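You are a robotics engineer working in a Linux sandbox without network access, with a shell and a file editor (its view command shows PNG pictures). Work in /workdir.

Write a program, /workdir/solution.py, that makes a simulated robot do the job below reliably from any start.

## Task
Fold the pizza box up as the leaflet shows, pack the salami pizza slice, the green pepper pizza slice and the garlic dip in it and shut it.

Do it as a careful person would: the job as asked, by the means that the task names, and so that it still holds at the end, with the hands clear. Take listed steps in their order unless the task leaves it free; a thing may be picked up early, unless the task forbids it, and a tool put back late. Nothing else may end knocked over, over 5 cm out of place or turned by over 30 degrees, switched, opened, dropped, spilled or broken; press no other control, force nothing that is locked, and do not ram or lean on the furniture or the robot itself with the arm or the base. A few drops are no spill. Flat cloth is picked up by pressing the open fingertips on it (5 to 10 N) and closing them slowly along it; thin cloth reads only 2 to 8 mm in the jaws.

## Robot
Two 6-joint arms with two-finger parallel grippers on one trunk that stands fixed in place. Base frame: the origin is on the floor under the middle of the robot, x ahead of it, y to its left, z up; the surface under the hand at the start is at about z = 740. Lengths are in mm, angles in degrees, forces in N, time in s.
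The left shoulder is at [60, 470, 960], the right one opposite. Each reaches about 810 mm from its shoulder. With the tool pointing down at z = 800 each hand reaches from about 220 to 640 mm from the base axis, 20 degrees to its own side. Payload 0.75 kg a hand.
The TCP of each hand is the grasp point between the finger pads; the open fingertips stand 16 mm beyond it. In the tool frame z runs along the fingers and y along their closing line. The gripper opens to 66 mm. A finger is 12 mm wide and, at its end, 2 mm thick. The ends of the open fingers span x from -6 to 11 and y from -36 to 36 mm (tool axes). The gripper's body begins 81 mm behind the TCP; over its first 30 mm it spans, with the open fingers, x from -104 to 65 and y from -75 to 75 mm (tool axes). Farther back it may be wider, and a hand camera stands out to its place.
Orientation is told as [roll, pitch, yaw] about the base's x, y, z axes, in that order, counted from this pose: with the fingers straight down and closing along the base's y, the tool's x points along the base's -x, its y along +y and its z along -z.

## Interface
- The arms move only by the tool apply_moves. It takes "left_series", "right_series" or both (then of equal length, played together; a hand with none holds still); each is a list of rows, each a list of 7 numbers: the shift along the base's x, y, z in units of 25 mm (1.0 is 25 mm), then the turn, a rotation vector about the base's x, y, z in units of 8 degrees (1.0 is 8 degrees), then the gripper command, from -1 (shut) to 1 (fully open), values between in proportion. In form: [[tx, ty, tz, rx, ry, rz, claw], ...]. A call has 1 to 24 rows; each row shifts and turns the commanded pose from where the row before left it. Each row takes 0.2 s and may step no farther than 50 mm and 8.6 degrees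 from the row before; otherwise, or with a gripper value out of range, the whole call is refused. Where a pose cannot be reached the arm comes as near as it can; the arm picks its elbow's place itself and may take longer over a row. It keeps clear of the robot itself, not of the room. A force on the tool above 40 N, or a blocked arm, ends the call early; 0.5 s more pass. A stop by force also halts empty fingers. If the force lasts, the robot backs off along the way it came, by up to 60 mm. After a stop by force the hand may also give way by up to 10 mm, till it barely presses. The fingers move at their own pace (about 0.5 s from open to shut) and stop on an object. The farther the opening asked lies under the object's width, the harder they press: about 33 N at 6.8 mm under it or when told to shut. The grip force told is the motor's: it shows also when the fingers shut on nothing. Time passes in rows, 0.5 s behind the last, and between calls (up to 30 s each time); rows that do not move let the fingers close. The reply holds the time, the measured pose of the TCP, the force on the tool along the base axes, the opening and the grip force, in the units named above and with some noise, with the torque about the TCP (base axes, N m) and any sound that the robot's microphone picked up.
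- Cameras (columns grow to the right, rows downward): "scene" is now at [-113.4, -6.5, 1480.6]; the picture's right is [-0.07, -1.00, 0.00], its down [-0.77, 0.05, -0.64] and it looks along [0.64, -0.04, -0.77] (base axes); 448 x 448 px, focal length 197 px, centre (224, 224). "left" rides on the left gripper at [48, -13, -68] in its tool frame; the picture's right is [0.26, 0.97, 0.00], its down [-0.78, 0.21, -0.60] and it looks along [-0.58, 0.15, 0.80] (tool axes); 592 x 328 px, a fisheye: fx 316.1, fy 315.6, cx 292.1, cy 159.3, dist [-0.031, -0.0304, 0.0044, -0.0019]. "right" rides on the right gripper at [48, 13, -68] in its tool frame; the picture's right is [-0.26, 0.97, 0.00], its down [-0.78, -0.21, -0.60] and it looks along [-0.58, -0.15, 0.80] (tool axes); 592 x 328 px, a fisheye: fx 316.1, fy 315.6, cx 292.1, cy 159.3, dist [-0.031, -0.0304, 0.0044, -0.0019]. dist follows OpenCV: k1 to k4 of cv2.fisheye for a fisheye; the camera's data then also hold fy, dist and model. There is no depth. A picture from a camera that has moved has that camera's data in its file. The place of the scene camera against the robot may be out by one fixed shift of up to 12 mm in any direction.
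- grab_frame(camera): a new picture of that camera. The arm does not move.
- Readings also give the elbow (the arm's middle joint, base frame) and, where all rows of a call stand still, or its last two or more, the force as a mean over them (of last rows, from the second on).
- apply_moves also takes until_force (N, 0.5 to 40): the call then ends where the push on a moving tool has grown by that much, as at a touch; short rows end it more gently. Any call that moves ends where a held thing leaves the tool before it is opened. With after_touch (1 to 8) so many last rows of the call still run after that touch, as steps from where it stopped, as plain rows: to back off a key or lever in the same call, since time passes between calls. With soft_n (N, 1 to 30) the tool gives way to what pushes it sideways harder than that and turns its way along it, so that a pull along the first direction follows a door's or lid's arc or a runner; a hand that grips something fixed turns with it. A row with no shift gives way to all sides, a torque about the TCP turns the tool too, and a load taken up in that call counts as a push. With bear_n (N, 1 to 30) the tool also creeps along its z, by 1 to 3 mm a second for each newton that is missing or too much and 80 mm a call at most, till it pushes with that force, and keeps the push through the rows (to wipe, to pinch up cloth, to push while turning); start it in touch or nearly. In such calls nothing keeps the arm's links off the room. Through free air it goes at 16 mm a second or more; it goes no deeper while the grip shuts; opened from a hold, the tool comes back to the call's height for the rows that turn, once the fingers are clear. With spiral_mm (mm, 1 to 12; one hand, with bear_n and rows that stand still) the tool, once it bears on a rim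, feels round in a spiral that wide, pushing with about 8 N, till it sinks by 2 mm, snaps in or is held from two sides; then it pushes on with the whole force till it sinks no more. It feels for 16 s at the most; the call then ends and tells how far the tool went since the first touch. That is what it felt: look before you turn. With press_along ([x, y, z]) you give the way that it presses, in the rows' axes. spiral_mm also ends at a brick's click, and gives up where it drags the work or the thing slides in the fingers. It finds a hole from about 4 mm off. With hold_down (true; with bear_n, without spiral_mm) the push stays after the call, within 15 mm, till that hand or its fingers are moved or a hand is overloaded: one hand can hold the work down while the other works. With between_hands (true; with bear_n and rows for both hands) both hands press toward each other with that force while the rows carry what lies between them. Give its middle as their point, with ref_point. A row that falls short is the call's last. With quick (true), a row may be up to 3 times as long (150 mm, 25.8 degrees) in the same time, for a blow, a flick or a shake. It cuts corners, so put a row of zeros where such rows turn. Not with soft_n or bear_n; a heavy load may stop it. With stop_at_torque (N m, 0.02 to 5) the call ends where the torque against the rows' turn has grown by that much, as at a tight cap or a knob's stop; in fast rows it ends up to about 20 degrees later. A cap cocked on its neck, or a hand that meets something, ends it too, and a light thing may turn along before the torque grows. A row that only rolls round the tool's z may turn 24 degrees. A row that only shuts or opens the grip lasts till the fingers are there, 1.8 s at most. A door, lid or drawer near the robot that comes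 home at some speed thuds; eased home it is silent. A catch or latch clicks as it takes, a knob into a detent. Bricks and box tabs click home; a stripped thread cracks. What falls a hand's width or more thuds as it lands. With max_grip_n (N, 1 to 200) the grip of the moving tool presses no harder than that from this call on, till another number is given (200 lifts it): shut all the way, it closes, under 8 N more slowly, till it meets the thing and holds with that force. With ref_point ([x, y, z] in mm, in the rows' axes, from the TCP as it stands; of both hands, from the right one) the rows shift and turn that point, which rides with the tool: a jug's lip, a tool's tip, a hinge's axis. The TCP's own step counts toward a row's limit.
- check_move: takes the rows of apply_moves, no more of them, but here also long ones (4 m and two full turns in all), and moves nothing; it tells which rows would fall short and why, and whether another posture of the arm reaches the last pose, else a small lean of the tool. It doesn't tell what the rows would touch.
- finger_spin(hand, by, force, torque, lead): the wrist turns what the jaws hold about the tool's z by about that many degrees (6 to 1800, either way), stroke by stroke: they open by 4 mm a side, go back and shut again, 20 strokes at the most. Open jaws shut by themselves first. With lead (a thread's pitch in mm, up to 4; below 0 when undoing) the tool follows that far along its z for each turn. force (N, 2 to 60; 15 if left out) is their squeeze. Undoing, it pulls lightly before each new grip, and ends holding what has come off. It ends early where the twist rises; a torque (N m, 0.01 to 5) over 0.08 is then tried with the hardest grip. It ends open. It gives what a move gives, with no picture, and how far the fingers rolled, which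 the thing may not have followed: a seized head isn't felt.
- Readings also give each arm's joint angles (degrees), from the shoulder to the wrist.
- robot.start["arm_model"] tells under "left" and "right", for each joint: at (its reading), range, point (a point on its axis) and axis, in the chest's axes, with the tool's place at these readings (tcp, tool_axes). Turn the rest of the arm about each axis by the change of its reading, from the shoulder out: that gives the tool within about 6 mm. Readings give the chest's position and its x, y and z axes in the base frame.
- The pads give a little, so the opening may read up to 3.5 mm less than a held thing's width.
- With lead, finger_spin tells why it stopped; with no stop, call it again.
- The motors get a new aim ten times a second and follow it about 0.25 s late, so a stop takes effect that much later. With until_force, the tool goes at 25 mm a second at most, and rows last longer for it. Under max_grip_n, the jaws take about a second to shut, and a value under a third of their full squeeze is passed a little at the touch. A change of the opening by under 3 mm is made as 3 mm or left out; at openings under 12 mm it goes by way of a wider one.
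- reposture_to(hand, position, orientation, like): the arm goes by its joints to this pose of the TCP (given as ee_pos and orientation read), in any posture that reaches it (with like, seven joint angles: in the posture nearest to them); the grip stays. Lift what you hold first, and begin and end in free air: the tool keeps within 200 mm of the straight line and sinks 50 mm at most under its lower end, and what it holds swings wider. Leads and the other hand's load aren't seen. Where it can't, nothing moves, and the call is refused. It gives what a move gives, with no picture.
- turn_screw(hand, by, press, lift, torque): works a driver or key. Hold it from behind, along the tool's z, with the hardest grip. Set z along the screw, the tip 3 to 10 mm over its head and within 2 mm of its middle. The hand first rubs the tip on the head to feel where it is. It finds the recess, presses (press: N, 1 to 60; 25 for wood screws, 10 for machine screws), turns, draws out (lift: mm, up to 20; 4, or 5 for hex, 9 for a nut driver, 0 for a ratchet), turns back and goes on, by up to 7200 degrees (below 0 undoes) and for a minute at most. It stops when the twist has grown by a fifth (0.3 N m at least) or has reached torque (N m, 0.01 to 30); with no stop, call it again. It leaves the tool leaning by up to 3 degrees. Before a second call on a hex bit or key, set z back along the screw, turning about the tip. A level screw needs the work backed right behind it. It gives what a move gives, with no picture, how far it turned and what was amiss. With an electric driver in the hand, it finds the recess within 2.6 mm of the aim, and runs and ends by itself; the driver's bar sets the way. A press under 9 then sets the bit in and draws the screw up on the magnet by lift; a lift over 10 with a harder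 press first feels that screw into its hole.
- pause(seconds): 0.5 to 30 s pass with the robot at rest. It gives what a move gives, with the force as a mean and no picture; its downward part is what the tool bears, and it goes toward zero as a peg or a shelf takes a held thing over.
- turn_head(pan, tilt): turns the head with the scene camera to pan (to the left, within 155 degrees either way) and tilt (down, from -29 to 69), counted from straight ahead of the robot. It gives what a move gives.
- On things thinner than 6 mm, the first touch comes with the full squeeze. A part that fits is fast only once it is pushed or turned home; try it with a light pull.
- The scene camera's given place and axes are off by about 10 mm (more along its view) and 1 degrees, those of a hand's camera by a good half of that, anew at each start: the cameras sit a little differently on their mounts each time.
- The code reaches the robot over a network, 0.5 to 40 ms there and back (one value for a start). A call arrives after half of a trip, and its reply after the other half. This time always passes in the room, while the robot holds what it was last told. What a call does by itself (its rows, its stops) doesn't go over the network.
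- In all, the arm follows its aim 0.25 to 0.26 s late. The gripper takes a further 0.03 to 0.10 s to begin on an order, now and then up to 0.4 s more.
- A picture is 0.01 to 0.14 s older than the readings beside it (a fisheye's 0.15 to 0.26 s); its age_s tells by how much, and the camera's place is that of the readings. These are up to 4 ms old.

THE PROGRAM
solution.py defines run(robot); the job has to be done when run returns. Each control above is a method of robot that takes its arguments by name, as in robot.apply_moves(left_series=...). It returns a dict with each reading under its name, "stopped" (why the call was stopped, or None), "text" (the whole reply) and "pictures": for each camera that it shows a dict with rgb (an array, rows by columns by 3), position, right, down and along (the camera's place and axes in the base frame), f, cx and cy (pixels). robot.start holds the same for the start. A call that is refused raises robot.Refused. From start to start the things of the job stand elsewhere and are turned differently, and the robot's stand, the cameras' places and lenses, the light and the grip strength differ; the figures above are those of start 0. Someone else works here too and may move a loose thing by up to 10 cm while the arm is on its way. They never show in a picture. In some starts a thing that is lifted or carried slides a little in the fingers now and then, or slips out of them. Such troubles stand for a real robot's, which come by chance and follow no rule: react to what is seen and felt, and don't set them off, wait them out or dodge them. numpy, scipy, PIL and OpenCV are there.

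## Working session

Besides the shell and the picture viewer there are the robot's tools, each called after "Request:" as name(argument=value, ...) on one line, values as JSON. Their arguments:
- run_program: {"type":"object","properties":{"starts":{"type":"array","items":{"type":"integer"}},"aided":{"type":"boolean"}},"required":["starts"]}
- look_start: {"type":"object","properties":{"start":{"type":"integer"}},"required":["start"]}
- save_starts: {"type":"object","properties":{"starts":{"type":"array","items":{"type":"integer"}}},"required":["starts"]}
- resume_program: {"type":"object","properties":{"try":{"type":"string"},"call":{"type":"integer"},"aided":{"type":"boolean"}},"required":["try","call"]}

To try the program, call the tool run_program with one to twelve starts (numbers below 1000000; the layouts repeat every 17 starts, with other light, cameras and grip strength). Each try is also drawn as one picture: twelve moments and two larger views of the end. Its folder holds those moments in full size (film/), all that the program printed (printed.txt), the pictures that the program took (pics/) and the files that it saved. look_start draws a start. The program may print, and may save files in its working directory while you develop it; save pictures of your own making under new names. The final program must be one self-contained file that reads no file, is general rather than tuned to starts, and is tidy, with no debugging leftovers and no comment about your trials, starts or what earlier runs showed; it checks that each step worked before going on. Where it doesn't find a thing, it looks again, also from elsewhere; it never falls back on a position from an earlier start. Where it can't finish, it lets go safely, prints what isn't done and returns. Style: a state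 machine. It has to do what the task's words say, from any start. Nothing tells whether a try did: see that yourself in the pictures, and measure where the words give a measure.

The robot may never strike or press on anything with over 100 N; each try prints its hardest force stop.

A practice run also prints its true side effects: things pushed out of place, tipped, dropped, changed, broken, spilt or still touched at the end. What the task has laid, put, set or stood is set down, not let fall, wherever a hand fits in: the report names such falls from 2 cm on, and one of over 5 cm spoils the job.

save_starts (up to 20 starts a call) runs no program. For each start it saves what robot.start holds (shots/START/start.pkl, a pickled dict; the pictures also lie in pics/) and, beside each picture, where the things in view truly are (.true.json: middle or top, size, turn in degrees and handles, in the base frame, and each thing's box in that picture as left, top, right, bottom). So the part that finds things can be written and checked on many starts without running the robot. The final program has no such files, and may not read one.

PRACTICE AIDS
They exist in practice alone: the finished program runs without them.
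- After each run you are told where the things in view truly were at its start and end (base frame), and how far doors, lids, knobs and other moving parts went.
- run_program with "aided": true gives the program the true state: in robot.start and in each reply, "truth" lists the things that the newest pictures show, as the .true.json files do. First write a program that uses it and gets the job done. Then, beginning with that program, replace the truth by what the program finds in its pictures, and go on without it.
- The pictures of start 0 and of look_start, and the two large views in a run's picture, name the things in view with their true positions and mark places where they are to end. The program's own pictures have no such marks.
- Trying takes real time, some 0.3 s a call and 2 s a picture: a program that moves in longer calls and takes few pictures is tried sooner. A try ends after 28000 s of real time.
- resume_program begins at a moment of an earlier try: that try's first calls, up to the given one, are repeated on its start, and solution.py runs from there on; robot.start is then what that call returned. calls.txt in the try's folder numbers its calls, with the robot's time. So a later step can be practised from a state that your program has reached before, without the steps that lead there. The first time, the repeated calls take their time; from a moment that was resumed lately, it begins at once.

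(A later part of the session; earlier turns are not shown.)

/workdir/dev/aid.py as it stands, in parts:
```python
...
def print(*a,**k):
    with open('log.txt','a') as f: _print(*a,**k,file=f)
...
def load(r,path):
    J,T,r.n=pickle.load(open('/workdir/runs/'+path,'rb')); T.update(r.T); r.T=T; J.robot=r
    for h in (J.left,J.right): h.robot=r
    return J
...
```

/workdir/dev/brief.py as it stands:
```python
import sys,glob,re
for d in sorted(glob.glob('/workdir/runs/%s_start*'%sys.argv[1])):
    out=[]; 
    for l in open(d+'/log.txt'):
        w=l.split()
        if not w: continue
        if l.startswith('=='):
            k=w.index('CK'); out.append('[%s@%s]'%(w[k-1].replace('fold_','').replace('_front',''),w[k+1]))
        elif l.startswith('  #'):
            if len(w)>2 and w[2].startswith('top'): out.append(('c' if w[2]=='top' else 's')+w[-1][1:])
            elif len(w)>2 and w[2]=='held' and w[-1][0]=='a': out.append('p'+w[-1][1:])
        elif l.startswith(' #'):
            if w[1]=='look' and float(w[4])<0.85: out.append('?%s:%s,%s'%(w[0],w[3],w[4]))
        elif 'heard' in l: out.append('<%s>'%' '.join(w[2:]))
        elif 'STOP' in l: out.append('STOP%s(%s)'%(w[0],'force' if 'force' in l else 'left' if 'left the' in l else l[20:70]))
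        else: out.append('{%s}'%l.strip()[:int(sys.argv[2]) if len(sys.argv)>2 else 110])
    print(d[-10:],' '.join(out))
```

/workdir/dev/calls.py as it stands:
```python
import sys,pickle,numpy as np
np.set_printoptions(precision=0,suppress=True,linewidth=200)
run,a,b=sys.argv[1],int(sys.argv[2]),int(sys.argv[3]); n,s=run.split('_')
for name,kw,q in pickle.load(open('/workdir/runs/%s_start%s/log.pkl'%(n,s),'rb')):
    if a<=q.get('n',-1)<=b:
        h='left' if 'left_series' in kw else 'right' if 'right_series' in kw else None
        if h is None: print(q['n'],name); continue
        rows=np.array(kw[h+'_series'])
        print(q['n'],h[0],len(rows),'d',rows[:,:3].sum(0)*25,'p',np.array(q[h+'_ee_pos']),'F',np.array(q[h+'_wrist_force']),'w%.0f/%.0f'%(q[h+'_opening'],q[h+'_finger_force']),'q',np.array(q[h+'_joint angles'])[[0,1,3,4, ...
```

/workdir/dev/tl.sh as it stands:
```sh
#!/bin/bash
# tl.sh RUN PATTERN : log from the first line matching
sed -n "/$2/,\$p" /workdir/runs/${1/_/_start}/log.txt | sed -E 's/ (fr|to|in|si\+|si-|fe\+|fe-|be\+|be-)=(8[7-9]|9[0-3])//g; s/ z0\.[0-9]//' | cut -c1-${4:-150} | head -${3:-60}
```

```bash
cd /workdir && dev/tl.sh 063_35 'roll_front CK 244' 38 150; echo; dev/tl.sh 063_41 'roll_front CK 245' 34 150
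```

```text
== roll_front CK 244 t=501 419,-86,741 y172 t0 fr=38 to=30 si+=86 si-=85
  #246 up p2,-58,48 F6,-6,8 w44/0 419,-86,741 y172 t0 to=78 in=28 fe+=97 fe-=97
  #247 down p-5,-71,24 F9,-16,9 w31/2 419,-86,741 y172 t0 to=97 in=54
  #248 in68 p-6,-73,26 F-8,6,2 w20/30 419,-86,741 y172 t0 in=67
  #249 in82 p-6,-78,27 F-6,3,1 w13/19 419,-86,741 y172 t0 to=73 in=97
  #250 in94 p-6,-83,28 F-3,-0,5 w8/20 419,-86,741 y172 t0 to=69 in=111
  #251 in104 p-6,-85,29 F-4,0,6 w9/33 419,-86,741 y172 t0 to=66 in=114
  #252 home p-6,-85,27 F6,-11,13 w8/33 419,-86,741 y172 t0 to=73 in=107
 #256 look l n88 0.93 s1.3 at 414,-87,-187 off -5,-1,0.6 fr=86~2(90) to=80~7(70) in=100~7(108)
== lock_front CK 256 t=525 419,-86,741 y172 t0 to=70 in=108
== roll_front CK 267 t=544 419,-86,741 y172 t0 fr=44 to=52 in=62 si+=86 si-=85
roll_front: the left hand is held up
#270 SHORT out of reach, approached as far as the arm can: row 1 (row 1: the arm can't take that pose from this posture; short by 0
 #278 look r n95 0.92 s1.4 at 402,-102,172 off -6,0,0.4 fr=54~5(18) to=57~5(52) in=50~5(62) fe+=95~1(87)
== roll_front CK 278 t=566 408,-102,742 y172 t0 fr=18 to=52 in=62 si+=86 si-=85 fe-=86
 #281 look r n82 0.91 s0.9 at 402,-101,172 off -6,1,0.3 fr=54~5(18) to=58~5(52) in=51~5(62) fe+=95~1(87)
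 #286 look l n52 0.85 s1.0 at 409,-73,172 off 1,29,0.4 fr=53~5(18) in=51~5(62) fe+=95~1(87)
 #289 look l n66 0.80 s0.8 at 410,-73,172 off 2,29,0.0 fr=50~1(18) in=51~5(62) fe+=95~1(87)
  #292 up p-2,-93,38 F5,-5,5 w66/0 408,-102,741 y172 t0 fr=23 to=68 in=70 si+=86 si-=85
  #293 down p6,-63,15 F6,-8,4 w32/0 408,-102,741 y172 t0 to=70 si+=86 si-=85
  #294 in68 p6,-66,18 F-6,7,1 w17/7 408,-102,741 y172 t0 to=74 si+=86 si-=85
  #295 in82 p6,-69,23 F-2,4,5 w15/17 408,-102,741 y172 t0 to=74 in=82 si+=86 si-=85
  #296 in94 p5,-71,27 F1,1,8 w14/33 408,-102,741 y172 t0 to=74 in=77 si+=86 si-=85
  #297 in104 p5,-73,27 F1,2,7 w14/33 408,-102,741 y172 t0 to=75 in=78 si+=86 si-=85
  #298 again86 p-0,-68,20 F6,-7,10 w16/30 408,-102,741 y172 t0 to=70 si+=86 si-=85
  #299 again96 p-0,-72,25 F-0,1,10 w16/33 408,-102,741 y171 t0 to=70 in=83 si+=86 si-=85
  #300 again104 p-1,-72,25 F-3,9,8 w16/26 408,-102,741 y171 t0 to=73 in=85 si+=86 si-=85
  #301 again86 p1,-67,13 F6,-7,3 w7/0 408,-102,741 y171 t0 fr=5 to=81 in=98 si+=86 si-=85
  #302 again96 p1,-72,11 F-7,7,-2 w0/26 408,-102,741 y172 t0 to=84 in=100 si+=86 si-=85
  #303 again104 p1,-74,12 F-6,7,-2 w0/26 408,-102,741 y172 t0 to=83 in=100 si+=86 si-=85
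  #304 home p3,-77,14 F4,-5,4 w0/26 408,-102,741 y172 t0 to=78 in=98 si+=86 si-=85
 #308 look l n68 0.86 s1.0 at 410,-65,172 off 2,37,1.2~4(15) to=80~7(52) in=100~7(62)
== lock_front CK 308 t=613 408,-102,741 y171 t0 fr=15 to=52 in=62 si+=86 si-=85
== roll_front CK 319 t=634 408,-102,741 y171 t0 fr=13 to=52 in=62 si+=86 si-=85
 #323 look r n82 0.93 s3.7 at 400,-101,172 off -6,3,0.1 fr=53~4(13) to=58~5(52) in=52~5(62)
 #326 look r n82 0.90 s1.5 at 399,-101,172 off -7,3,0.2 fr=53~4(13) in=52~5(62)
 #331 look l n61 0.80 s2.6 at 407,-80,172 off -0,24,0.3 fr=49~4(13) in=53~5(62)
 #334 look l n34 0.68 s1.3 at 409,-79,173 off 2,25,0.5 fr=48~4(13) in=53~5(62)

== roll_front CK 245 t=474 362,-77,741 y174 t0 fr=31 to=36 si+=85 be+=95 si-=84
  #250 up p2,-57,46 F5,-5,6 w44/1 362,-77,741 y174 t0 fr=85 to=94 in=13 be+=95 fe-=96
  #251 down p2,-66,19 F6,-11,5 w31/2 362,-77,741 y174 t0 to=97 in=52 be+=95
  #252 in68 p2,-71,21 F-2,4,2 w22/21 362,-77,741 y174 t0 to=96 in=61 be+=95
  #253 in82 p2,-73,22 F0,2,2 w20/22 362,-77,741 y174 t0 to=95 in=63 be+=95
  #254 in94 p2,-77,23 F-2,3,2 w18/18 362,-77,741 y174 t0 in=69 be+=95
  #255 in104 p2,-80,24 F-2,4,3 w18/16 362,-77,741 y174 t0 in=69 be+=95
  #256 again86 p-0,-73,23 F10,-14,10 w20/23 362,-77,741 y174 t0 in=70 be+=95
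  #257 again96 p-0,-77,24 F1,-1,9 w17/17 362,-77,741 y174 t0 to=84 in=78 be+=95
  #258 again104 p-0,-80,24 F2,-2,9 w16/14 362,-77,741 y174 t0 to=84 in=80 be+=95
  #259 again86 p-2,-73,20 F3,-6,10 w19/22 362,-77,741 y174 t0 to=85 in=77 be+=95
  #260 again96 p-2,-78,21 F0,-1,9 w14/21 362,-78,741 y174 t0 to=73 in=96 be+=95
  #261 again104 p-2,-82,21 F2,-3,9 w12/17 362,-78,741 y174 t0 to=72 in=102 be+=95
  #262 home p-2,-82,20 F5,-8,5 w12/16 362,-78,741 y174 t0 to=72 in=102 be+=95
 #266 look l n48 1.00 s0.7 at 365,-75,174 off 3,3,0.3 fr=52~2(52) to=53~5(53) in=48~5(56)
== roll_front CK 266 t=507 362,-78,741 y174 t0 fr=52 to=53 in=56 si+=86 be+=95 si-=84
  #269 up p4,-93,36 F6,-8,2 w66/0 362,-78,741 y174 t0 to=52 in=55 si+=86 be+=95 si-=84
  #270 down p5,-63,16 F4,-8,1 w32/0 362,-78,741 y174 t0 to=68 in=84 be+=95
  #271 in68 p5,-72,16 F-5,6,1 w17/5 362,-78,741 y174 t0 to=72 in=96 be+=95
  #272 in82 p5,-77,17 F-0,-4,-1 w11/4 362,-78,741 y174 t0 to=69 in=108 be+=95
  #273 in94 p4,-80,17 F-2,2,-0 w9/11 362,-78,741 y174 t0 to=72 in=108 be+=95
  #274 in104 p4,-83,18 F-4,4,-0 w9/23 362,-78,741 y174 t0 to=71 in=109 be+=95
  #275 home p4,-83,17 F6,-12,6 w8/23 362,-78,741 y174 t0 to=78 in=102 be+=95
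 #279 look l n62 1.00 s1.6 at 363,-76,175 off 1,2,0.5 fr=84~5(90) to=80~7(78) in=100~7(101)
== lock_front CK 279 t=528 362,-78,741 y174 t0 to=78 in=101 be+=95
#283 heard: click, click
== crease_lid CK 285 t=544 362,-78,741 y174 t0 to=82 in=97 be+=95
== crease wing+ CK 285 t=544 362,-78,741 y174 t0 to=82 in=97 be+=95
 #288 look r n96 1.00 s1.1 at 364,-76,174 off 3,4,0.1~1(82)
 #298 look r n102 1.00 s0.7 at 431,-72,180 off 4,4,-0.3~1(82)
 #302 look l n110 0.97 s1.1 at 433,-75,180 off 6,1,-0.5~1(82)
 #310 look r n99 0.90 s1.2 at 432,-76,179 off 4,0,-0.9~1(82)
  #312 wing+ edge i-29,8 o37,1 F2,11 w66/0 a0
  #313 wing+ pinch i-25,1 o41,-2 F18,8 w66/0 a0
```

```bash
cd /workdir && cat src/b_box.py | head -60; cat > dev/truth.py <<'E'
import sys,pickle,numpy as np
run,a,b=sys.argv[1],int(sys.argv[2]),int(sys.argv[3]); n,s=run.split('_'); keys=sys.argv[4].split(',')
for name,kw,q in pickle.load(open('/workdir/runs/%s_start%s/log.pkl'%(n,s),'rb')):
    if a<=q.get('n',-1)<=b:
        h='left' if 'left_series' in kw else 'right' if 'right_series' in kw else None; T=q['truth']
        print(q['n'],h and h[0],h and np.round(q[h+'_ee_pos']),h and np.round(q[h+'_wrist_force']),' '.join('%s=%.0f'%(k,T[k]['now']) for k in keys if k in T), T.get('pizza box',{}).get('centre'))
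E
python3 dev/truth.py 063_35 252 267 front,top,inner; for r in 37:254 38:328 43:275 45:347 34:303; do s=${r%:*}; c=${r#*:}; echo $s; python3 dev/truth.py 063_$s $((c+1)) $((c+7)) front,top,inner | awk '{print}' | grep -E '\[ *-?[0-9]+\. +-?[0-9]+\. +(1|2|3)[0-9]\.\]'; done
```

```text
# ---------------------------------------------------------------- the box

def rectangle(half_width, v0, v1):
    return [(-half_width, v0), (half_width, v0), (half_width, v1), (-half_width, v1)]


def blank_layout():
    """Panels of the flat blank: parent, a point of the crease, the way out from it, and the outline.

    The box frame has its origin in the middle of the base, v toward the lid and u to the far side.
    """
    panels = {'base': (None, (0, 0), (0, 0), rectangle(86.5, -91.5, 91.5)),
              'front': ('base', (0, -91.5), (0, -1), rectangle(88, -140.5, -91.5)),
              'top': ('front', (0, -140.5), (0, -1), rectangle(84, -147.5, -140.5)),
              'inner': ('top', (0, -147.5), (0, -1), [(-82, -195.3), (82, -195.3), (84, -147.5), (-84, -147.5)]),
              'back': ('base', (0, 91.5), (0, 1), rectangle(88, 91.5, 140.5)),
              'lid': ('back', (0, 140.5), (0, 1), rectangle(82, 140.5, 313.6)),
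              'flap': ('lid', (0, 313.6), (0, 1), [(-77, 313.6), (77, 313.6), (65, 353.6), (-65, 353.6)])}
    for s, tag in ((1, '+'), (-1, '-')):
        def mirrored(points):
            return [(s * u, v) for u, v in points][::s]
        panels['side' + tag] = ('base', (s * 86.5, 0), (s, 0),
                                mirrored([(86.5, -88.3), (135.5, -88.3), (135.5, 88.3), (86.5, 88.3)]))
        panels['front ear' + tag] = ('side' + tag, (0, -88.3), (0, -1),
                                     mirrored([(90, -147.5), (124, -147.5), (134, -128), (134, -88.3), (90, -88.3)]))
        panels['back ear' + tag] = ('side' + tag, (0, 88.3), (0, 1),
                                    mirrored([(90, 88.3), (134, 88.3), (134, 125), (124, 143.5), (90, 143.5)]))
        panels['wing' + tag] = ('lid', (s * 82, 0), (s, 0),
                                mirrored([(82, 146), (100, 155), (113, 171), (122, 190), (122, 290), (82, 306)]))
    return panels


PANELS = blank_layout()
CREASES = [name for name in PANELS if name != 'base']
HALF_CARD = 1.5


def outline_samples(spacing=6.0):
    points, normals, owners = [], [], []
    for index, (_, _, _, outline) in enumerate(PANELS.values()):
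        corners = np.array(outline, float)
        for a, b in zip(corners, np.roll(corners, -1, 0)):
            along, count = unit(b - a), int(norm(b - a) / spacing)
            for k in range(count):
                points.append(np.r_[a + (b - a) * (k + 1) / (count + 1), 0])
                normals.append([along[1], -along[0], 0])
                owners.append(index)
    points = np.array(points)
    tabs = (points[:, 1] < -195) & (abs(abs(points[:, 0]) - 47.5) < 16.5)
    points[tabs, 1] -= 3
    return points, np.array(normals), np.array(owners)


EDGE_POINTS, EDGE_NORMALS, EDGE_OWNERS = outline_samples()


def panel_frames(pose, angles):
    """Rotation and origin that carry each panel from the flat blank to where it is."""
    frames = {'base': (rot_z(pose[2]), vec(pose[0], pose[1], pose[3] + HALF_CARD))}
    for name, angle in zip(CREASES, angles):
252 l [435.   3. 782.] [-5. 12. 13.] front=90 top=73 inner=107 [419.0, -86.0, 741.0]
253 l [428.  -1. 831.] [ 1. -1. -3.] front=90 top=70 inner=108 [419.0, -86.0, 741.0]
254 l [440.  76. 875.] [ 7. -8. -0.] front=90 top=70 inner=108 [419.0, -86.0, 741.0]
255 l [439.  77. 875.] [ 8. -8. -1.] front=90 top=70 inner=108 [419.0, -86.0, 741.0]
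256 None None None front=90 top=70 inner=108 [419.0, -86.0, 741.0]
257 l [434.   8. 859.] [ 7. -6. -2.] front=52 top=51 inner=62 [419.0, -86.0, 741.0]
258 l [436.   6. 825.] [-0. -1.  1.] front=52 top=51 inner=62 [419.0, -86.0, 741.0]
259 l [436.   6. 822.] [ 1. -1.  1.] front=52 top=51 inner=62 [419.0, -86.0, 741.0]
260 l [437.   5. 812.] [ 4. -3. 22.] front=51 top=54 inner=68 [419.0, -86.0, 741.0]
261 l [436.   6. 838.] [-0.  1. -3.] front=50 top=52 inner=62 [419.0, -86.0, 741.0]
262 l [403.   9. 821.] [ 1. -1.  2.] front=50 top=52 inner=62 [419.0, -86.0, 741.0]
263 l [402.   9. 812.] [ 1.  1. 25.] front=50 top=54 inner=68 [419.0, -86.0, 741.0]
264 l [399.  11. 838.] [ 0. -0. -3.] front=49 top=52 inner=62 [419.0, -86.0, 741.0]
265 l [472.   1. 823.] [0. 0. 2.] front=49 top=52 inner=62 [419.0, -86.0, 741.0]
266 l [472.   1. 812.] [ 8. -8. 25.] front=49 top=55 inner=68 [419.0, -86.0, 741.0]
267 l [472.   4. 837.] [-1.  0. -4.] front=44 top=52 inner=62 [419.0, -86.0, 741.0]
37
257 l [376.  10. 806.] [ 4. -6. 19.] front=90 top=82 inner=97 [366.0, -81.0, 741.0]
38
332 l [360.  10. 797.] [ 5. -3. 20.] front=90 top=85 inner=94 [365.0, -80.0, 741.0]
43
279 l [377.  13. 802.] [ 1. -1. 21.] front=90 top=84 inner=95 [368.0, -80.0, 741.0]
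45
352 l [436.  27. 801.] [ 0. -1. 23.] front=90 top=85 inner=94 [432.0, -62.0, 741.0]
34
307 l [456. -15. 806.] [ 5. -4. 23.] front=90 top=94 inner=85 [436.0, -102.0, 741.0]
```

```bash
cd /workdir && head -6 runs/063_start39/log.txt; python3 dev/calls.py 063_39 4 14; sed -n '/JOINT_LOW/,/^class View/p' src/a_geom.py; cat src/h_room.py
```

```text
== survey CK 0 t=0 289,-90,741 y11 t0 
survey: the right hand cannot reach [350.  15. 968.]
withdrawing: the right hand cannot reach [350.  15. 968.]
withdrawing: the right hand cannot reach [351.  14. 965.]
withdrawing: the right hand cannot reach [351.  14. 965.]
== survey CK 5 t=5 289,-90,741 y11 t0 
4 r 2 d [0. 0. 0.] p [351.  14. 950.] F [4. 6. 1.] w66/0 q [ 59.  53.  26.   0. 103.  58.]
5 l 2 d [0. 0. 0.] p [314. 559. 957.] F [5. 1. 1.] w66/0 q [-19. -13. 124.   0.  69. -19.]
6 r 2 d [0. 0. 0.] p [351.  14. 950.] F [4. 7. 2.] w66/0 q [ 59.  53.  26.   0. 103.  58.]
7 r 2 d [0. 0. 0.] p [351.  14. 950.] F [4. 5. 1.] w66/0 q [ 59.  53.  26.   0. 103.  58.]
8 r 2 d [0. 0. 0.] p [351.  14. 950.] F [4. 6. 0.] w66/0 q [ 59.  53.  26.   0. 103.  58.]
9 l 2 d [0. 0. 0.] p [314. 559. 957.] F [4. 1. 0.] w66/0 q [-19. -13. 124.   0.  69. -19.]
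10 r 2 d [0. 0. 0.] p [351.  14. 950.] F [3. 7. 2.] w66/0 q [ 59.  53.  26.   0. 103.  58.]
11 r 2 d [0. 0. 0.] p [351.  14. 950.] F [4. 7. 2.] w66/0 q [ 59.  53.  26.   0. 103.  58.]
12 r 2 d [0. 0. 0.] p [351.  14. 950.] F [4. 7. 2.] w66/0 q [ 59.  53.  26.   0. 103.  58.]
13 l 2 d [0. 0. 0.] p [314. 559. 957.] F [4. 1. 0.] w66/0 q [-19. -13. 124.   0.  69. -19.]
14 r 2 d [0. 0. 0.] p [351.  14. 950.] F [4. 7. 1.] w66/0 q [ 59.  53.  26.   0. 103.  58.]
JOINT_LOW = vec(-170, -100, 6, -170, -100, -170)
JOINT_HIGH = vec(170, 68, 172, 170, 122, 170)


def shoulder(hand):
    return vec(60, 470 * SIDE[hand], 960)


def links(hand, q):
    """Elbow, wrist, TCP and tool axes at six joint angles."""
    m = -SIDE[hand]
    R = rot_z(m * q[0]) @ rot_y(q[1])
    elbow = shoulder(hand) + R @ vec(60, 0, 300)
    R = R @ rot_y(q[2])
    wrist = elbow + 300 * R[:, 2]
    R = R @ rot_z(m * q[3]) @ rot_y(q[4]) @ rot_z(m * q[5])
    return elbow, wrist, wrist + 199.8 * R[:, 2], R


def forward(hand, q):
    return links(hand, q)[2:]


def inverse(hand, p, R, like=(0, 0, 90, 0, 90, 0)):
    """Joint angles for a pose of the TCP, or None beyond the arm's length."""
    m, upper, lower = -SIDE[hand], math.hypot(60, 300), 300.0
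    w = p - 199.8 * R[:, 2] - shoulder(hand)
    d = norm(w)
    if not 60 < d < upper + lower:
        return None
    bend = math.acos((d * d - upper ** 2 - lower ** 2) / (2 * upper * lower))
    lean = math.atan2(math.hypot(w[0], w[1]), w[2]) - math.atan2(lower * math.sin(bend), upper + lower * math.cos(bend))
    kink = math.atan2(60, 300)
    waist, a1, a2 = np.degrees([math.atan2(w[1], w[0]), lean - kink, bend + kink])
    M = (rot_z(waist) @ rot_y(a1 + a2)).T @ R
    a3, a4, a5 = np.degrees([math.atan2(M[1, 2], M[0, 2]), math.acos(min(1, max(-1, M[2, 2]))),
                             math.atan2(M[2, 1], -M[2, 0])])
    options = [wrap(vec(m * waist, a1, a2, m * (a3 + flip), sign * a4, m * (a5 + flip)))
               for flip, sign in ((0, 1), (180, -1))]
    return min(options, key=lambda q: abs(q[3] - like[3]) + 0.5 * abs(q[4] - like[4]))




# ---------------------------------------------------------------- the table

class Room:
    """A map from the scene camera: where the table is and what stands on it."""

    CELL, CORNER, SHAPE = 5.0, vec(100, -1000), (400, 220)
    STAND = 125

    def __init__(self, view):
        self.offset = np.zeros(2)
        colour = np.dstack([self.from_above(view, view.colour[..., k]) for k in range(3)])
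        tint = colour / (colour.sum(2, keepdims=True) + 1)
        green = (tint[..., 1] > tint[..., 0] + 0.05) & (tint[..., 1] > tint[..., 2] + 0.02) & (colour[..., 1] > 50)
        if green.any():
            green &= np.linalg.norm(tint - np.median(tint[green], 0), axis=2) < 0.06
        green = green.astype(np.uint8)
        _, labels, stats, _ = cv2.connectedComponentsWithStats(self.opened(green, 3))
        patches = (labels > 0) & (stats[labels, cv2.CC_STAT_AREA] > 2000)
        if not patches.any():
            raise Trouble('the table is not in view')
        hull = cv2.convexHull(cv2.findNonZero(patches.astype(np.uint8)))
        self.top = cv2.fillConvexPoly(np.zeros(self.SHAPE, np.uint8), hull, 1)
        self.taken = self.top * (1 - green)
        self.depth = self.distances(self.top) - self.distances(1 - self.top)
        self.gaps = self.board = None

    def cells(self, points):
        return (points[..., :2] - self.offset - self.CORNER) / self.CELL

    def from_above(self, view, image):
        x, y = np.meshgrid(np.arange(self.SHAPE[1]) + 0.5, np.arange(self.SHAPE[0]) + 0.5)
        xy = np.stack([x, y], -1) * self.CELL + self.CORNER
        return sample(image, view.project(np.dstack([xy, np.full(self.SHAPE, TABLE)])))

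    def distances(self, mask):
        return cv2.distanceTransform(mask, cv2.DIST_L2, 5) * self.CELL

    @staticmethod
    def opened(mask, size):
        return cv2.morphologyEx(mask, cv2.MORPH_OPEN, np.ones((size, size), np.uint8))

    def outline(self, view, belief):
        return shadow(lambda points: (view.on_level(view.project(points), TABLE)[:, :2] - self.CORNER) / self.CELL,
                      belief.frames(), self.SHAPE)

    def find_box(self, view, belief):
        """The pose at which the card, folded as far as it is, best covers the brown on the table."""
        card = (self.from_above(view, card_mask(view)) * self.top).astype(np.float32)
        if self.gaps is not None:
            card = np.where(self.gaps > 0, card, np.minimum(card, 0))
        column, row, best = self.SHAPE[1] // 2, self.SHAPE[0] // 2, None
        for turns in (range(0, 360, 5), range(-4, 5)):
            around, matches = 0 if best is None else best[1], []
            for yaw in turns:
                shape = self.outline(view, belief.variant(np.r_[self.CORNER + self.CELL * vec(column, row), around + yaw]))
                kernel = 2.0 * shape - cv2.dilate(shape, np.ones((11, 11), np.uint8))
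                x, y, width, height = cv2.boundingRect((kernel != 0).astype(np.uint8))
                score = cv2.filter2D(card, -1, kernel[y:y + height, x:x + width], anchor=(column - x, row - y),
                                     borderType=cv2.BORDER_CONSTANT) / abs(kernel).sum()
                turned = 0 if self.gaps is None else abs(wrap(around + yaw - belief.x[38]))
                matches.append((score.max() - min(turned, 60) / 1000, around + yaw, cv2.minMaxLoc(score)[3]))
            best = max(matches)
            column, row = best[2]
        if best[0] < 0.4:
            raise Trouble('the box is not in view')
        return np.r_[self.CORNER + self.CELL * vec(column, row), wrap(best[1])]

    def mark_things(self, view, belief):
        """All on the table that is neither its top nor the box is to be kept clear of."""
        box = cv2.dilate(self.outline(view, belief), np.ones((5, 5), np.uint8))
        things = self.opened(self.taken * (1 - box), 7)
        wood = things * (self.from_above(view, view.warmth) > 0.07)
        if not wood.any():
            raise Trouble('the food is not in view')
        self.gaps = self.distances(1 - things)
        self.board = self.CORNER + self.CELL * np.median(cv2.findNonZero(wood).reshape(-1, 2), 0)

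    def bare(self, points):
        """Which of these points lie on free table."""
        at = self.cells(points)
        return (sample(self.depth, at) > 15) & (sample(self.gaps, at) > 15)

    def backdrop(self, view):
        """Which pixels of a picture have free table behind them."""
        pixels = np.dstack(np.meshgrid(np.arange(2, view.width, 4.0), np.arange(2, view.height, 4.0)))
        return cv2.resize(self.bare(view.on_level(pixels, TABLE)).astype(np.float32), (view.width, view.height))

    def inside(self, points):
        """How far the worst of these points lies inside the table's edge."""
        return sample(self.depth, self.cells(np.atleast_2d(points))).min()

    def clearance(self, points):
        """How far the worst of these points is from the things on the table and from the robot's stand."""
        at = self.cells(points).clip(1, np.array(self.SHAPE[::-1]) - 1)
        return min(sample(self.gaps, at).min(), points[:, 0].min() - self.STAND + 15)

    def slack(self, card, pose):
        """By how much the card, given as points in the box's frame, is clear of things and safe from falling."""
        return min(self.clearance(card @ rot_z(pose[2]).T + np.r_[pose[:2], 0]) - 15, self.inside(pose[:2]) - 35)

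    def route(self, belief, goal):
        """Poses that take the box to a goal clear of all; a large turn is made where there is room for it."""
        start, card = belief.x[36:39].copy(), belief.local(belief.edge_points())[::3]
        turn = wrap(goal[2] - start[2])
        ways = [(0, [start, np.r_[goal[:2], start[2] + turn]])]
        if abs(turn) > 1:
            middle = (card.min(0) + card.max(0)) * vec(0, 0.5, 0)
            for x, y, angle in itertools.product(range(380, 521, 20), range(-600, -99, 25),
                                                 (turn, turn - 360 * np.sign(turn)) if abs(turn) > 120 else (turn,)):
                arc = [np.r_[vec(x, y) - (rot_z(yaw) @ middle)[:2], yaw] for yaw in start[2] + np.linspace(0, angle, 13)]
                ways.append((norm(arc[0] - start) + norm(arc[-1][:2] - goal[:2]) + abs(angle),
                             [start] + arc + [np.r_[goal[:2], start[2] + angle]]))
        needed, best = min(10, self.slack(card, start), self.slack(card, goal)) - 3, (-math.inf, None)
        for _, stops in sorted(ways, key=lambda way: way[0]):
            if min(self.slack(card, stop) for stop in stops) > best[0]:
                way = [a + (b - a) * t for a, b in zip(stops, stops[1:])
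                       for t in np.linspace(0, 1, int(max(norm((b - a)[:2]) / 22, abs(b - a)[2] / 5.5)) + 2)[1:]]
                best = max(best, (min(self.slack(card, pose) for pose in way), [start] + way), key=lambda pair: pair[0])
            if best[0] >= needed:
                break
        if best[0] < needed - 20:
            raise Trouble('there is no room to move the box')
        return best[1]
```

```bash
cd /workdir && python3 dev/brief.py 063 60 | sed -e 's/\[pack@.*//' | grep -v start39 | cut -c1-900
```

```text
63_start34 [survey@0] [sides@16] [side+@16] c11 c65 s133 p144 [side-@78] c52 s137 p143 [ears@164] [raise@238] [roll@287] <click, click> STOP#295(left) [lock@303] [crease_lid@309] [wing+@309] c0 c60 STOP#355(force) s136 p152 [wing-@380] c5 c61 {crease_lid: the right hand is held up} [crease_lid@442] [wing-@442] s121 s142 p161 [flap@510] c59 s142 p142 [raise_lid@561] [raise_lid@595] 
63_start35 [survey@0] [sides@16] [side-@16] c50 s136 p142 [side+@58] c10 STOP#99(left) STOP#100(left) c26 s135 p143 [ears@132] [raise@193] [roll@244] [lock@256] [roll@267] {roll_front: the left hand is held up} {#270 SHORT out of reach, approached as far as the arm can: r} [roll@278] ?#289:n66,0.80 [lock@308] [roll@319] ?#331:n61,0.80 ?#334:n34,0.68 {roll_front: the box does not look as it should} {#335 SHORT out of reach, approached as far as the arm can: r} [roll@343] ?#352:n65,0.81 ?#355:n31,0.65 {roll_front: the box does not look as it should} {#356 SHORT out of reach, approached as far as the arm can: r} [roll@364] [roll@385] [lock@397] [roll@409] ?#421:n64,0.82 ?#424:n36,0.69 {roll_front: the box does not look as it should} {#425 SHORT out of reach, approached as far as the arm can: r} [roll@433] {roll_front: the left hand cannot reach [383. -45. 780.]} {#446 SHORT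 out of reach, ap
63_start37 [survey@0] [sides@16] [side-@16] c23 s135 p141 [side+@72] c4 c53 s82 s135 p145 [ears@125] [raise@190] [roll@242] [lock@254] <click, click> [crease_lid@259] [wing+@259] c14 c84 s140 p153 p161 [wing-@338] c4 c58 s135 p162 [flap@406] c60 s134 p142 [raise_lid@442] [raise_lid@478] 
63_start38 [survey@0] [sides@13] [side+@13] c0 c0 c1 c49 STOP#74(force) STOP#88(force) s22 s75 s138 p146 [side-@126] c0 c53 s136 p140 [ears@192] [raise@262] [roll@314] [lock@328] <click, click> [crease_lid@334] [wing+@334] c0 c0 c0 c0 c0 c0 c0 c9 c67 s136 p154 [wing-@474] c0 c0 c0 c0 c0 c0 c0 c0 c0 c0 c0 c0 c0 c0 {crease_lid: the wing- does not stay up} [crease_lid@651] [wing-@651] c0 c0 c0 c1 STOP#709(left) STOP#710(left) c23 ?#722:n53,0.78 s120 s146 p156 [flap@760] c64 s141 p141 [raise_lid@796] [raise_lid@832] 
63_start41 [survey@0] [sides@13] [side-@13] c11 c66 s132 p141 [side+@72] c8 c60 s135 p143 [ears@124] [raise@191] [roll@245] [roll@266] [lock@279] <click, click> [crease_lid@285] [wing+@285] c7 c68 s132 p152 [wing-@349] c3 c58 s128 s148 p160 [flap@432] c60 s142 p140 p147 [raise_lid@480] [raise_lid@519] 
63_start43 [survey@0] [sides@13] [side-@13] c53 s136 p141 [side+@68] c5 STOP#107(left) STOP#108(left) c23 s70 s137 p144 [ears@154] [raise@213] [roll@262] [lock@275] <click, click> [crease_lid@281] [wing+@281] c46 c93 s137 p152 [wing-@342] ?#366:n56,0.82 c6 c61 s127 s148 p158 [flap@422] c60 s134 p140 [raise_lid@451] [raise_lid@488] 
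63_start45 [survey@0] [sides@13] [side+@13] c-0 c15 s60 STOP#64(force) {fold_sides: the right hand is held up} [sides@80] [side+@80] {fold_sides: the right hand is held up} [sides@104] [side+@104] s134 p142 [side-@150] c54 s137 p143 [ears@209] [raise@283] [roll@334] [lock@347] <click, click> [crease_lid@354] [wing+@354] c59 s144 p150 [wing-@416] c11 c64 s124 s149 p159 [flap@498] c60 s141 p142 [raise_lid@553] [raise_lid@592] 
```

```bash
cd /workdir && dev/tl.sh 063_38 'crease wing- CK 474' 28 110; echo; dev/tl.sh 063_38 '#69[0-9] look' 13 110;  echo; dev/tl.sh 063_41 'crease wing- CK 349' 16 110
```

```text
== crease wing- CK 474 t=801 425,-75,741 y-177 t0 to=86 wi+=92
 #479 look r n94 0.95 s1.4 at 432,-72,182 off 9,0,-0.6 
 #492 look r n94 0.99 s0.4 at 420,-21,173 off 9,1,-0.6 
 #496 look l n95 0.99 s0.9 at 420,-21,173 off 9,1,-1.0 
 #501 look r n74 0.87 s0.8 at 419,-22,173 off 8,-0,-0.9 
  #504 wing- edge i-26,7 o39,-0 F-0,14 w66/0 a0
  #505 wing- pinch i-25,2 o41,-1 F29,10 w66/0 a0
  #506 wing- t-0 i-25,2 o40,2 F16,11 w66/15 a4
  #507 wing- top i-24,3 o7,31 F22,6 w42/0 a0
 #511 look r n70 0.88 s0.6 at 419,-22,173 off 8,-0,-1.2 wi-=2~5(0)
  #514 wing- edge i-26,6 o40,-1 F-2,14 w66/2 a0
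  #515 wing- pinch i-25,2 o41,-1 F23,17 w66/2 a0
  #516 wing- t-0 i-26,2 o40,2 F13,13 w66/14 a5
  #517 wing- top i-25,3 o7,30 F21,4 w41/0 a0
 #521 look r n76 0.90 s0.6 at 419,-22,173 off 8,1,-1.2 wi-=0~4(0)
  #524 wing- edge i-27,7 o39,-1 F-1,13 w66/0 a-0
  #525 wing- pinch i-26,3 o40,-1 F24,13 w66/0 a0
  #526 wing- t-0 i-26,2 o39,2 F13,12 w66/14 a4
  #527 wing- top i-24,4 o7,31 F17,9 w42/0 a0
 #531 look r n87 0.90 s0.9 at 419,-23,172 off 8,-0,-0.7 wi-=0~4(0)
  #534 wing- edge i-26,7 o40,-0 F-1,15 w66/1 a0
  #535 wing- pinch i-25,2 o41,-1 F27,7 w66/0 a-0
  #536 wing- t-0 i-24,2 o41,2 F16,9 w65/15 a4
  #537 wing- top i-23,3 o11,32 F25,1 w44/0 a0
 #541 look r n84 0.91 s0.5 at 419,-23,172 off 8,1,-0.8 wi-=1~4(0)
  #546 wing- edge i-27,7 o39,-0 F-2,13 w66/0 a0
  #547 wing- pinch i-27,2 o39,-1 F20,15 w66/1 a0
  #548 wing- t-0 i-27,2 o39,2 F12,12 w66/15 a4

 #692 look r n78 0.89 s0.5 at 404,-8,171 off 8,0,-1.1 wi-=2~4(0)
  #696 wing- edge i-27,7 o39,-0 F-1,13 w66/0 a0
  #697 wing- pinch i-25,2 o40,-1 F30,6 w66/0 a0
  #698 wing- t-0 i-24,2 o40,1 F18,9 w64/18 a4
  #699 wing- top i-24,3 o8,31 F22,5 w42/0 a1
 #703 look r n87 0.91 s0.8 at 404,-8,171 off 9,-0,-0.5 wi-=2~4(1)
  #706 wing- edge i-26,6 o38,-1 F-2,14 w65/4 a1
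  #707 wing- pinch i-26,2 o38,-1 F26,11 w64/1 a1
  #708 wing- t-0 i-26,2 o38,2 F14,12 w64/15 a5
#709 STOP stopped in row 11 (right hand): the held thing left the tool; the commanded pose is now th
#710 STOP stopped in row 1 (right hand): the held thing left the tool; the commanded pose is now the
  #710 wing- top i-18,3 o14,32 F2,-1 w44/0 a23
 #715 look l n86 0.99 s1.2 at 402,-8,167 off 9,1,-0.5 wi-=28~4(23)

== crease wing- CK 349 t=640 428,-74,741 y-178 t0 to=82 in=97 be+=95 wi+=90
 #354 look r n101 0.98 s1.1 at 428,-65,182 off 5,2,-0.1~1(82)
 #362 look r n99 0.97 s0.6 at 418,-23,173 off 4,1,-0.1 
 #366 look l n93 1.00 s0.6 at 419,-23,173 off 5,1,-0.3 
 #372 look r n54 0.90 s0.6 at 418,-26,173 off 4,-2,-0.0 
  #375 wing- edge i-27,6 o39,-1 F-2,14 w66/0 a0
  #376 wing- pinch i-25,1 o40,-2 F26,10 w66/0 a-0
  #377 wing- t-0 i-25,2 o40,2 F14,10 w66/14 a4
  #378 wing- top i-21,3 o12,32 F22,9 w44/0 a3
 #382 look r n68 0.88 s0.6 at 419,-28,171 off 6,-3,-0.5 wi-=3~5(3)
 #385 look r n66 1.00 s0.8 at 418,-27,172 off 5,-2,-0.4 
  #387 wing- edge i-28,6 o36,-1 F-2,14 w65/4 a3
  #388 wing- pinch i-25,1 o40,-2 F25,12 w65/3 a3
  #389 wing- t-0 i-25,1 o39,1 F14,11 w64/12 a6
  #390 wing- top i-20,3 o15,34 F18,12 w46/6 a58
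 #394 look r n83 0.99 s1.6 at 417,-26,168 off 6,0,-0.5 wi-=18~6(26)
```

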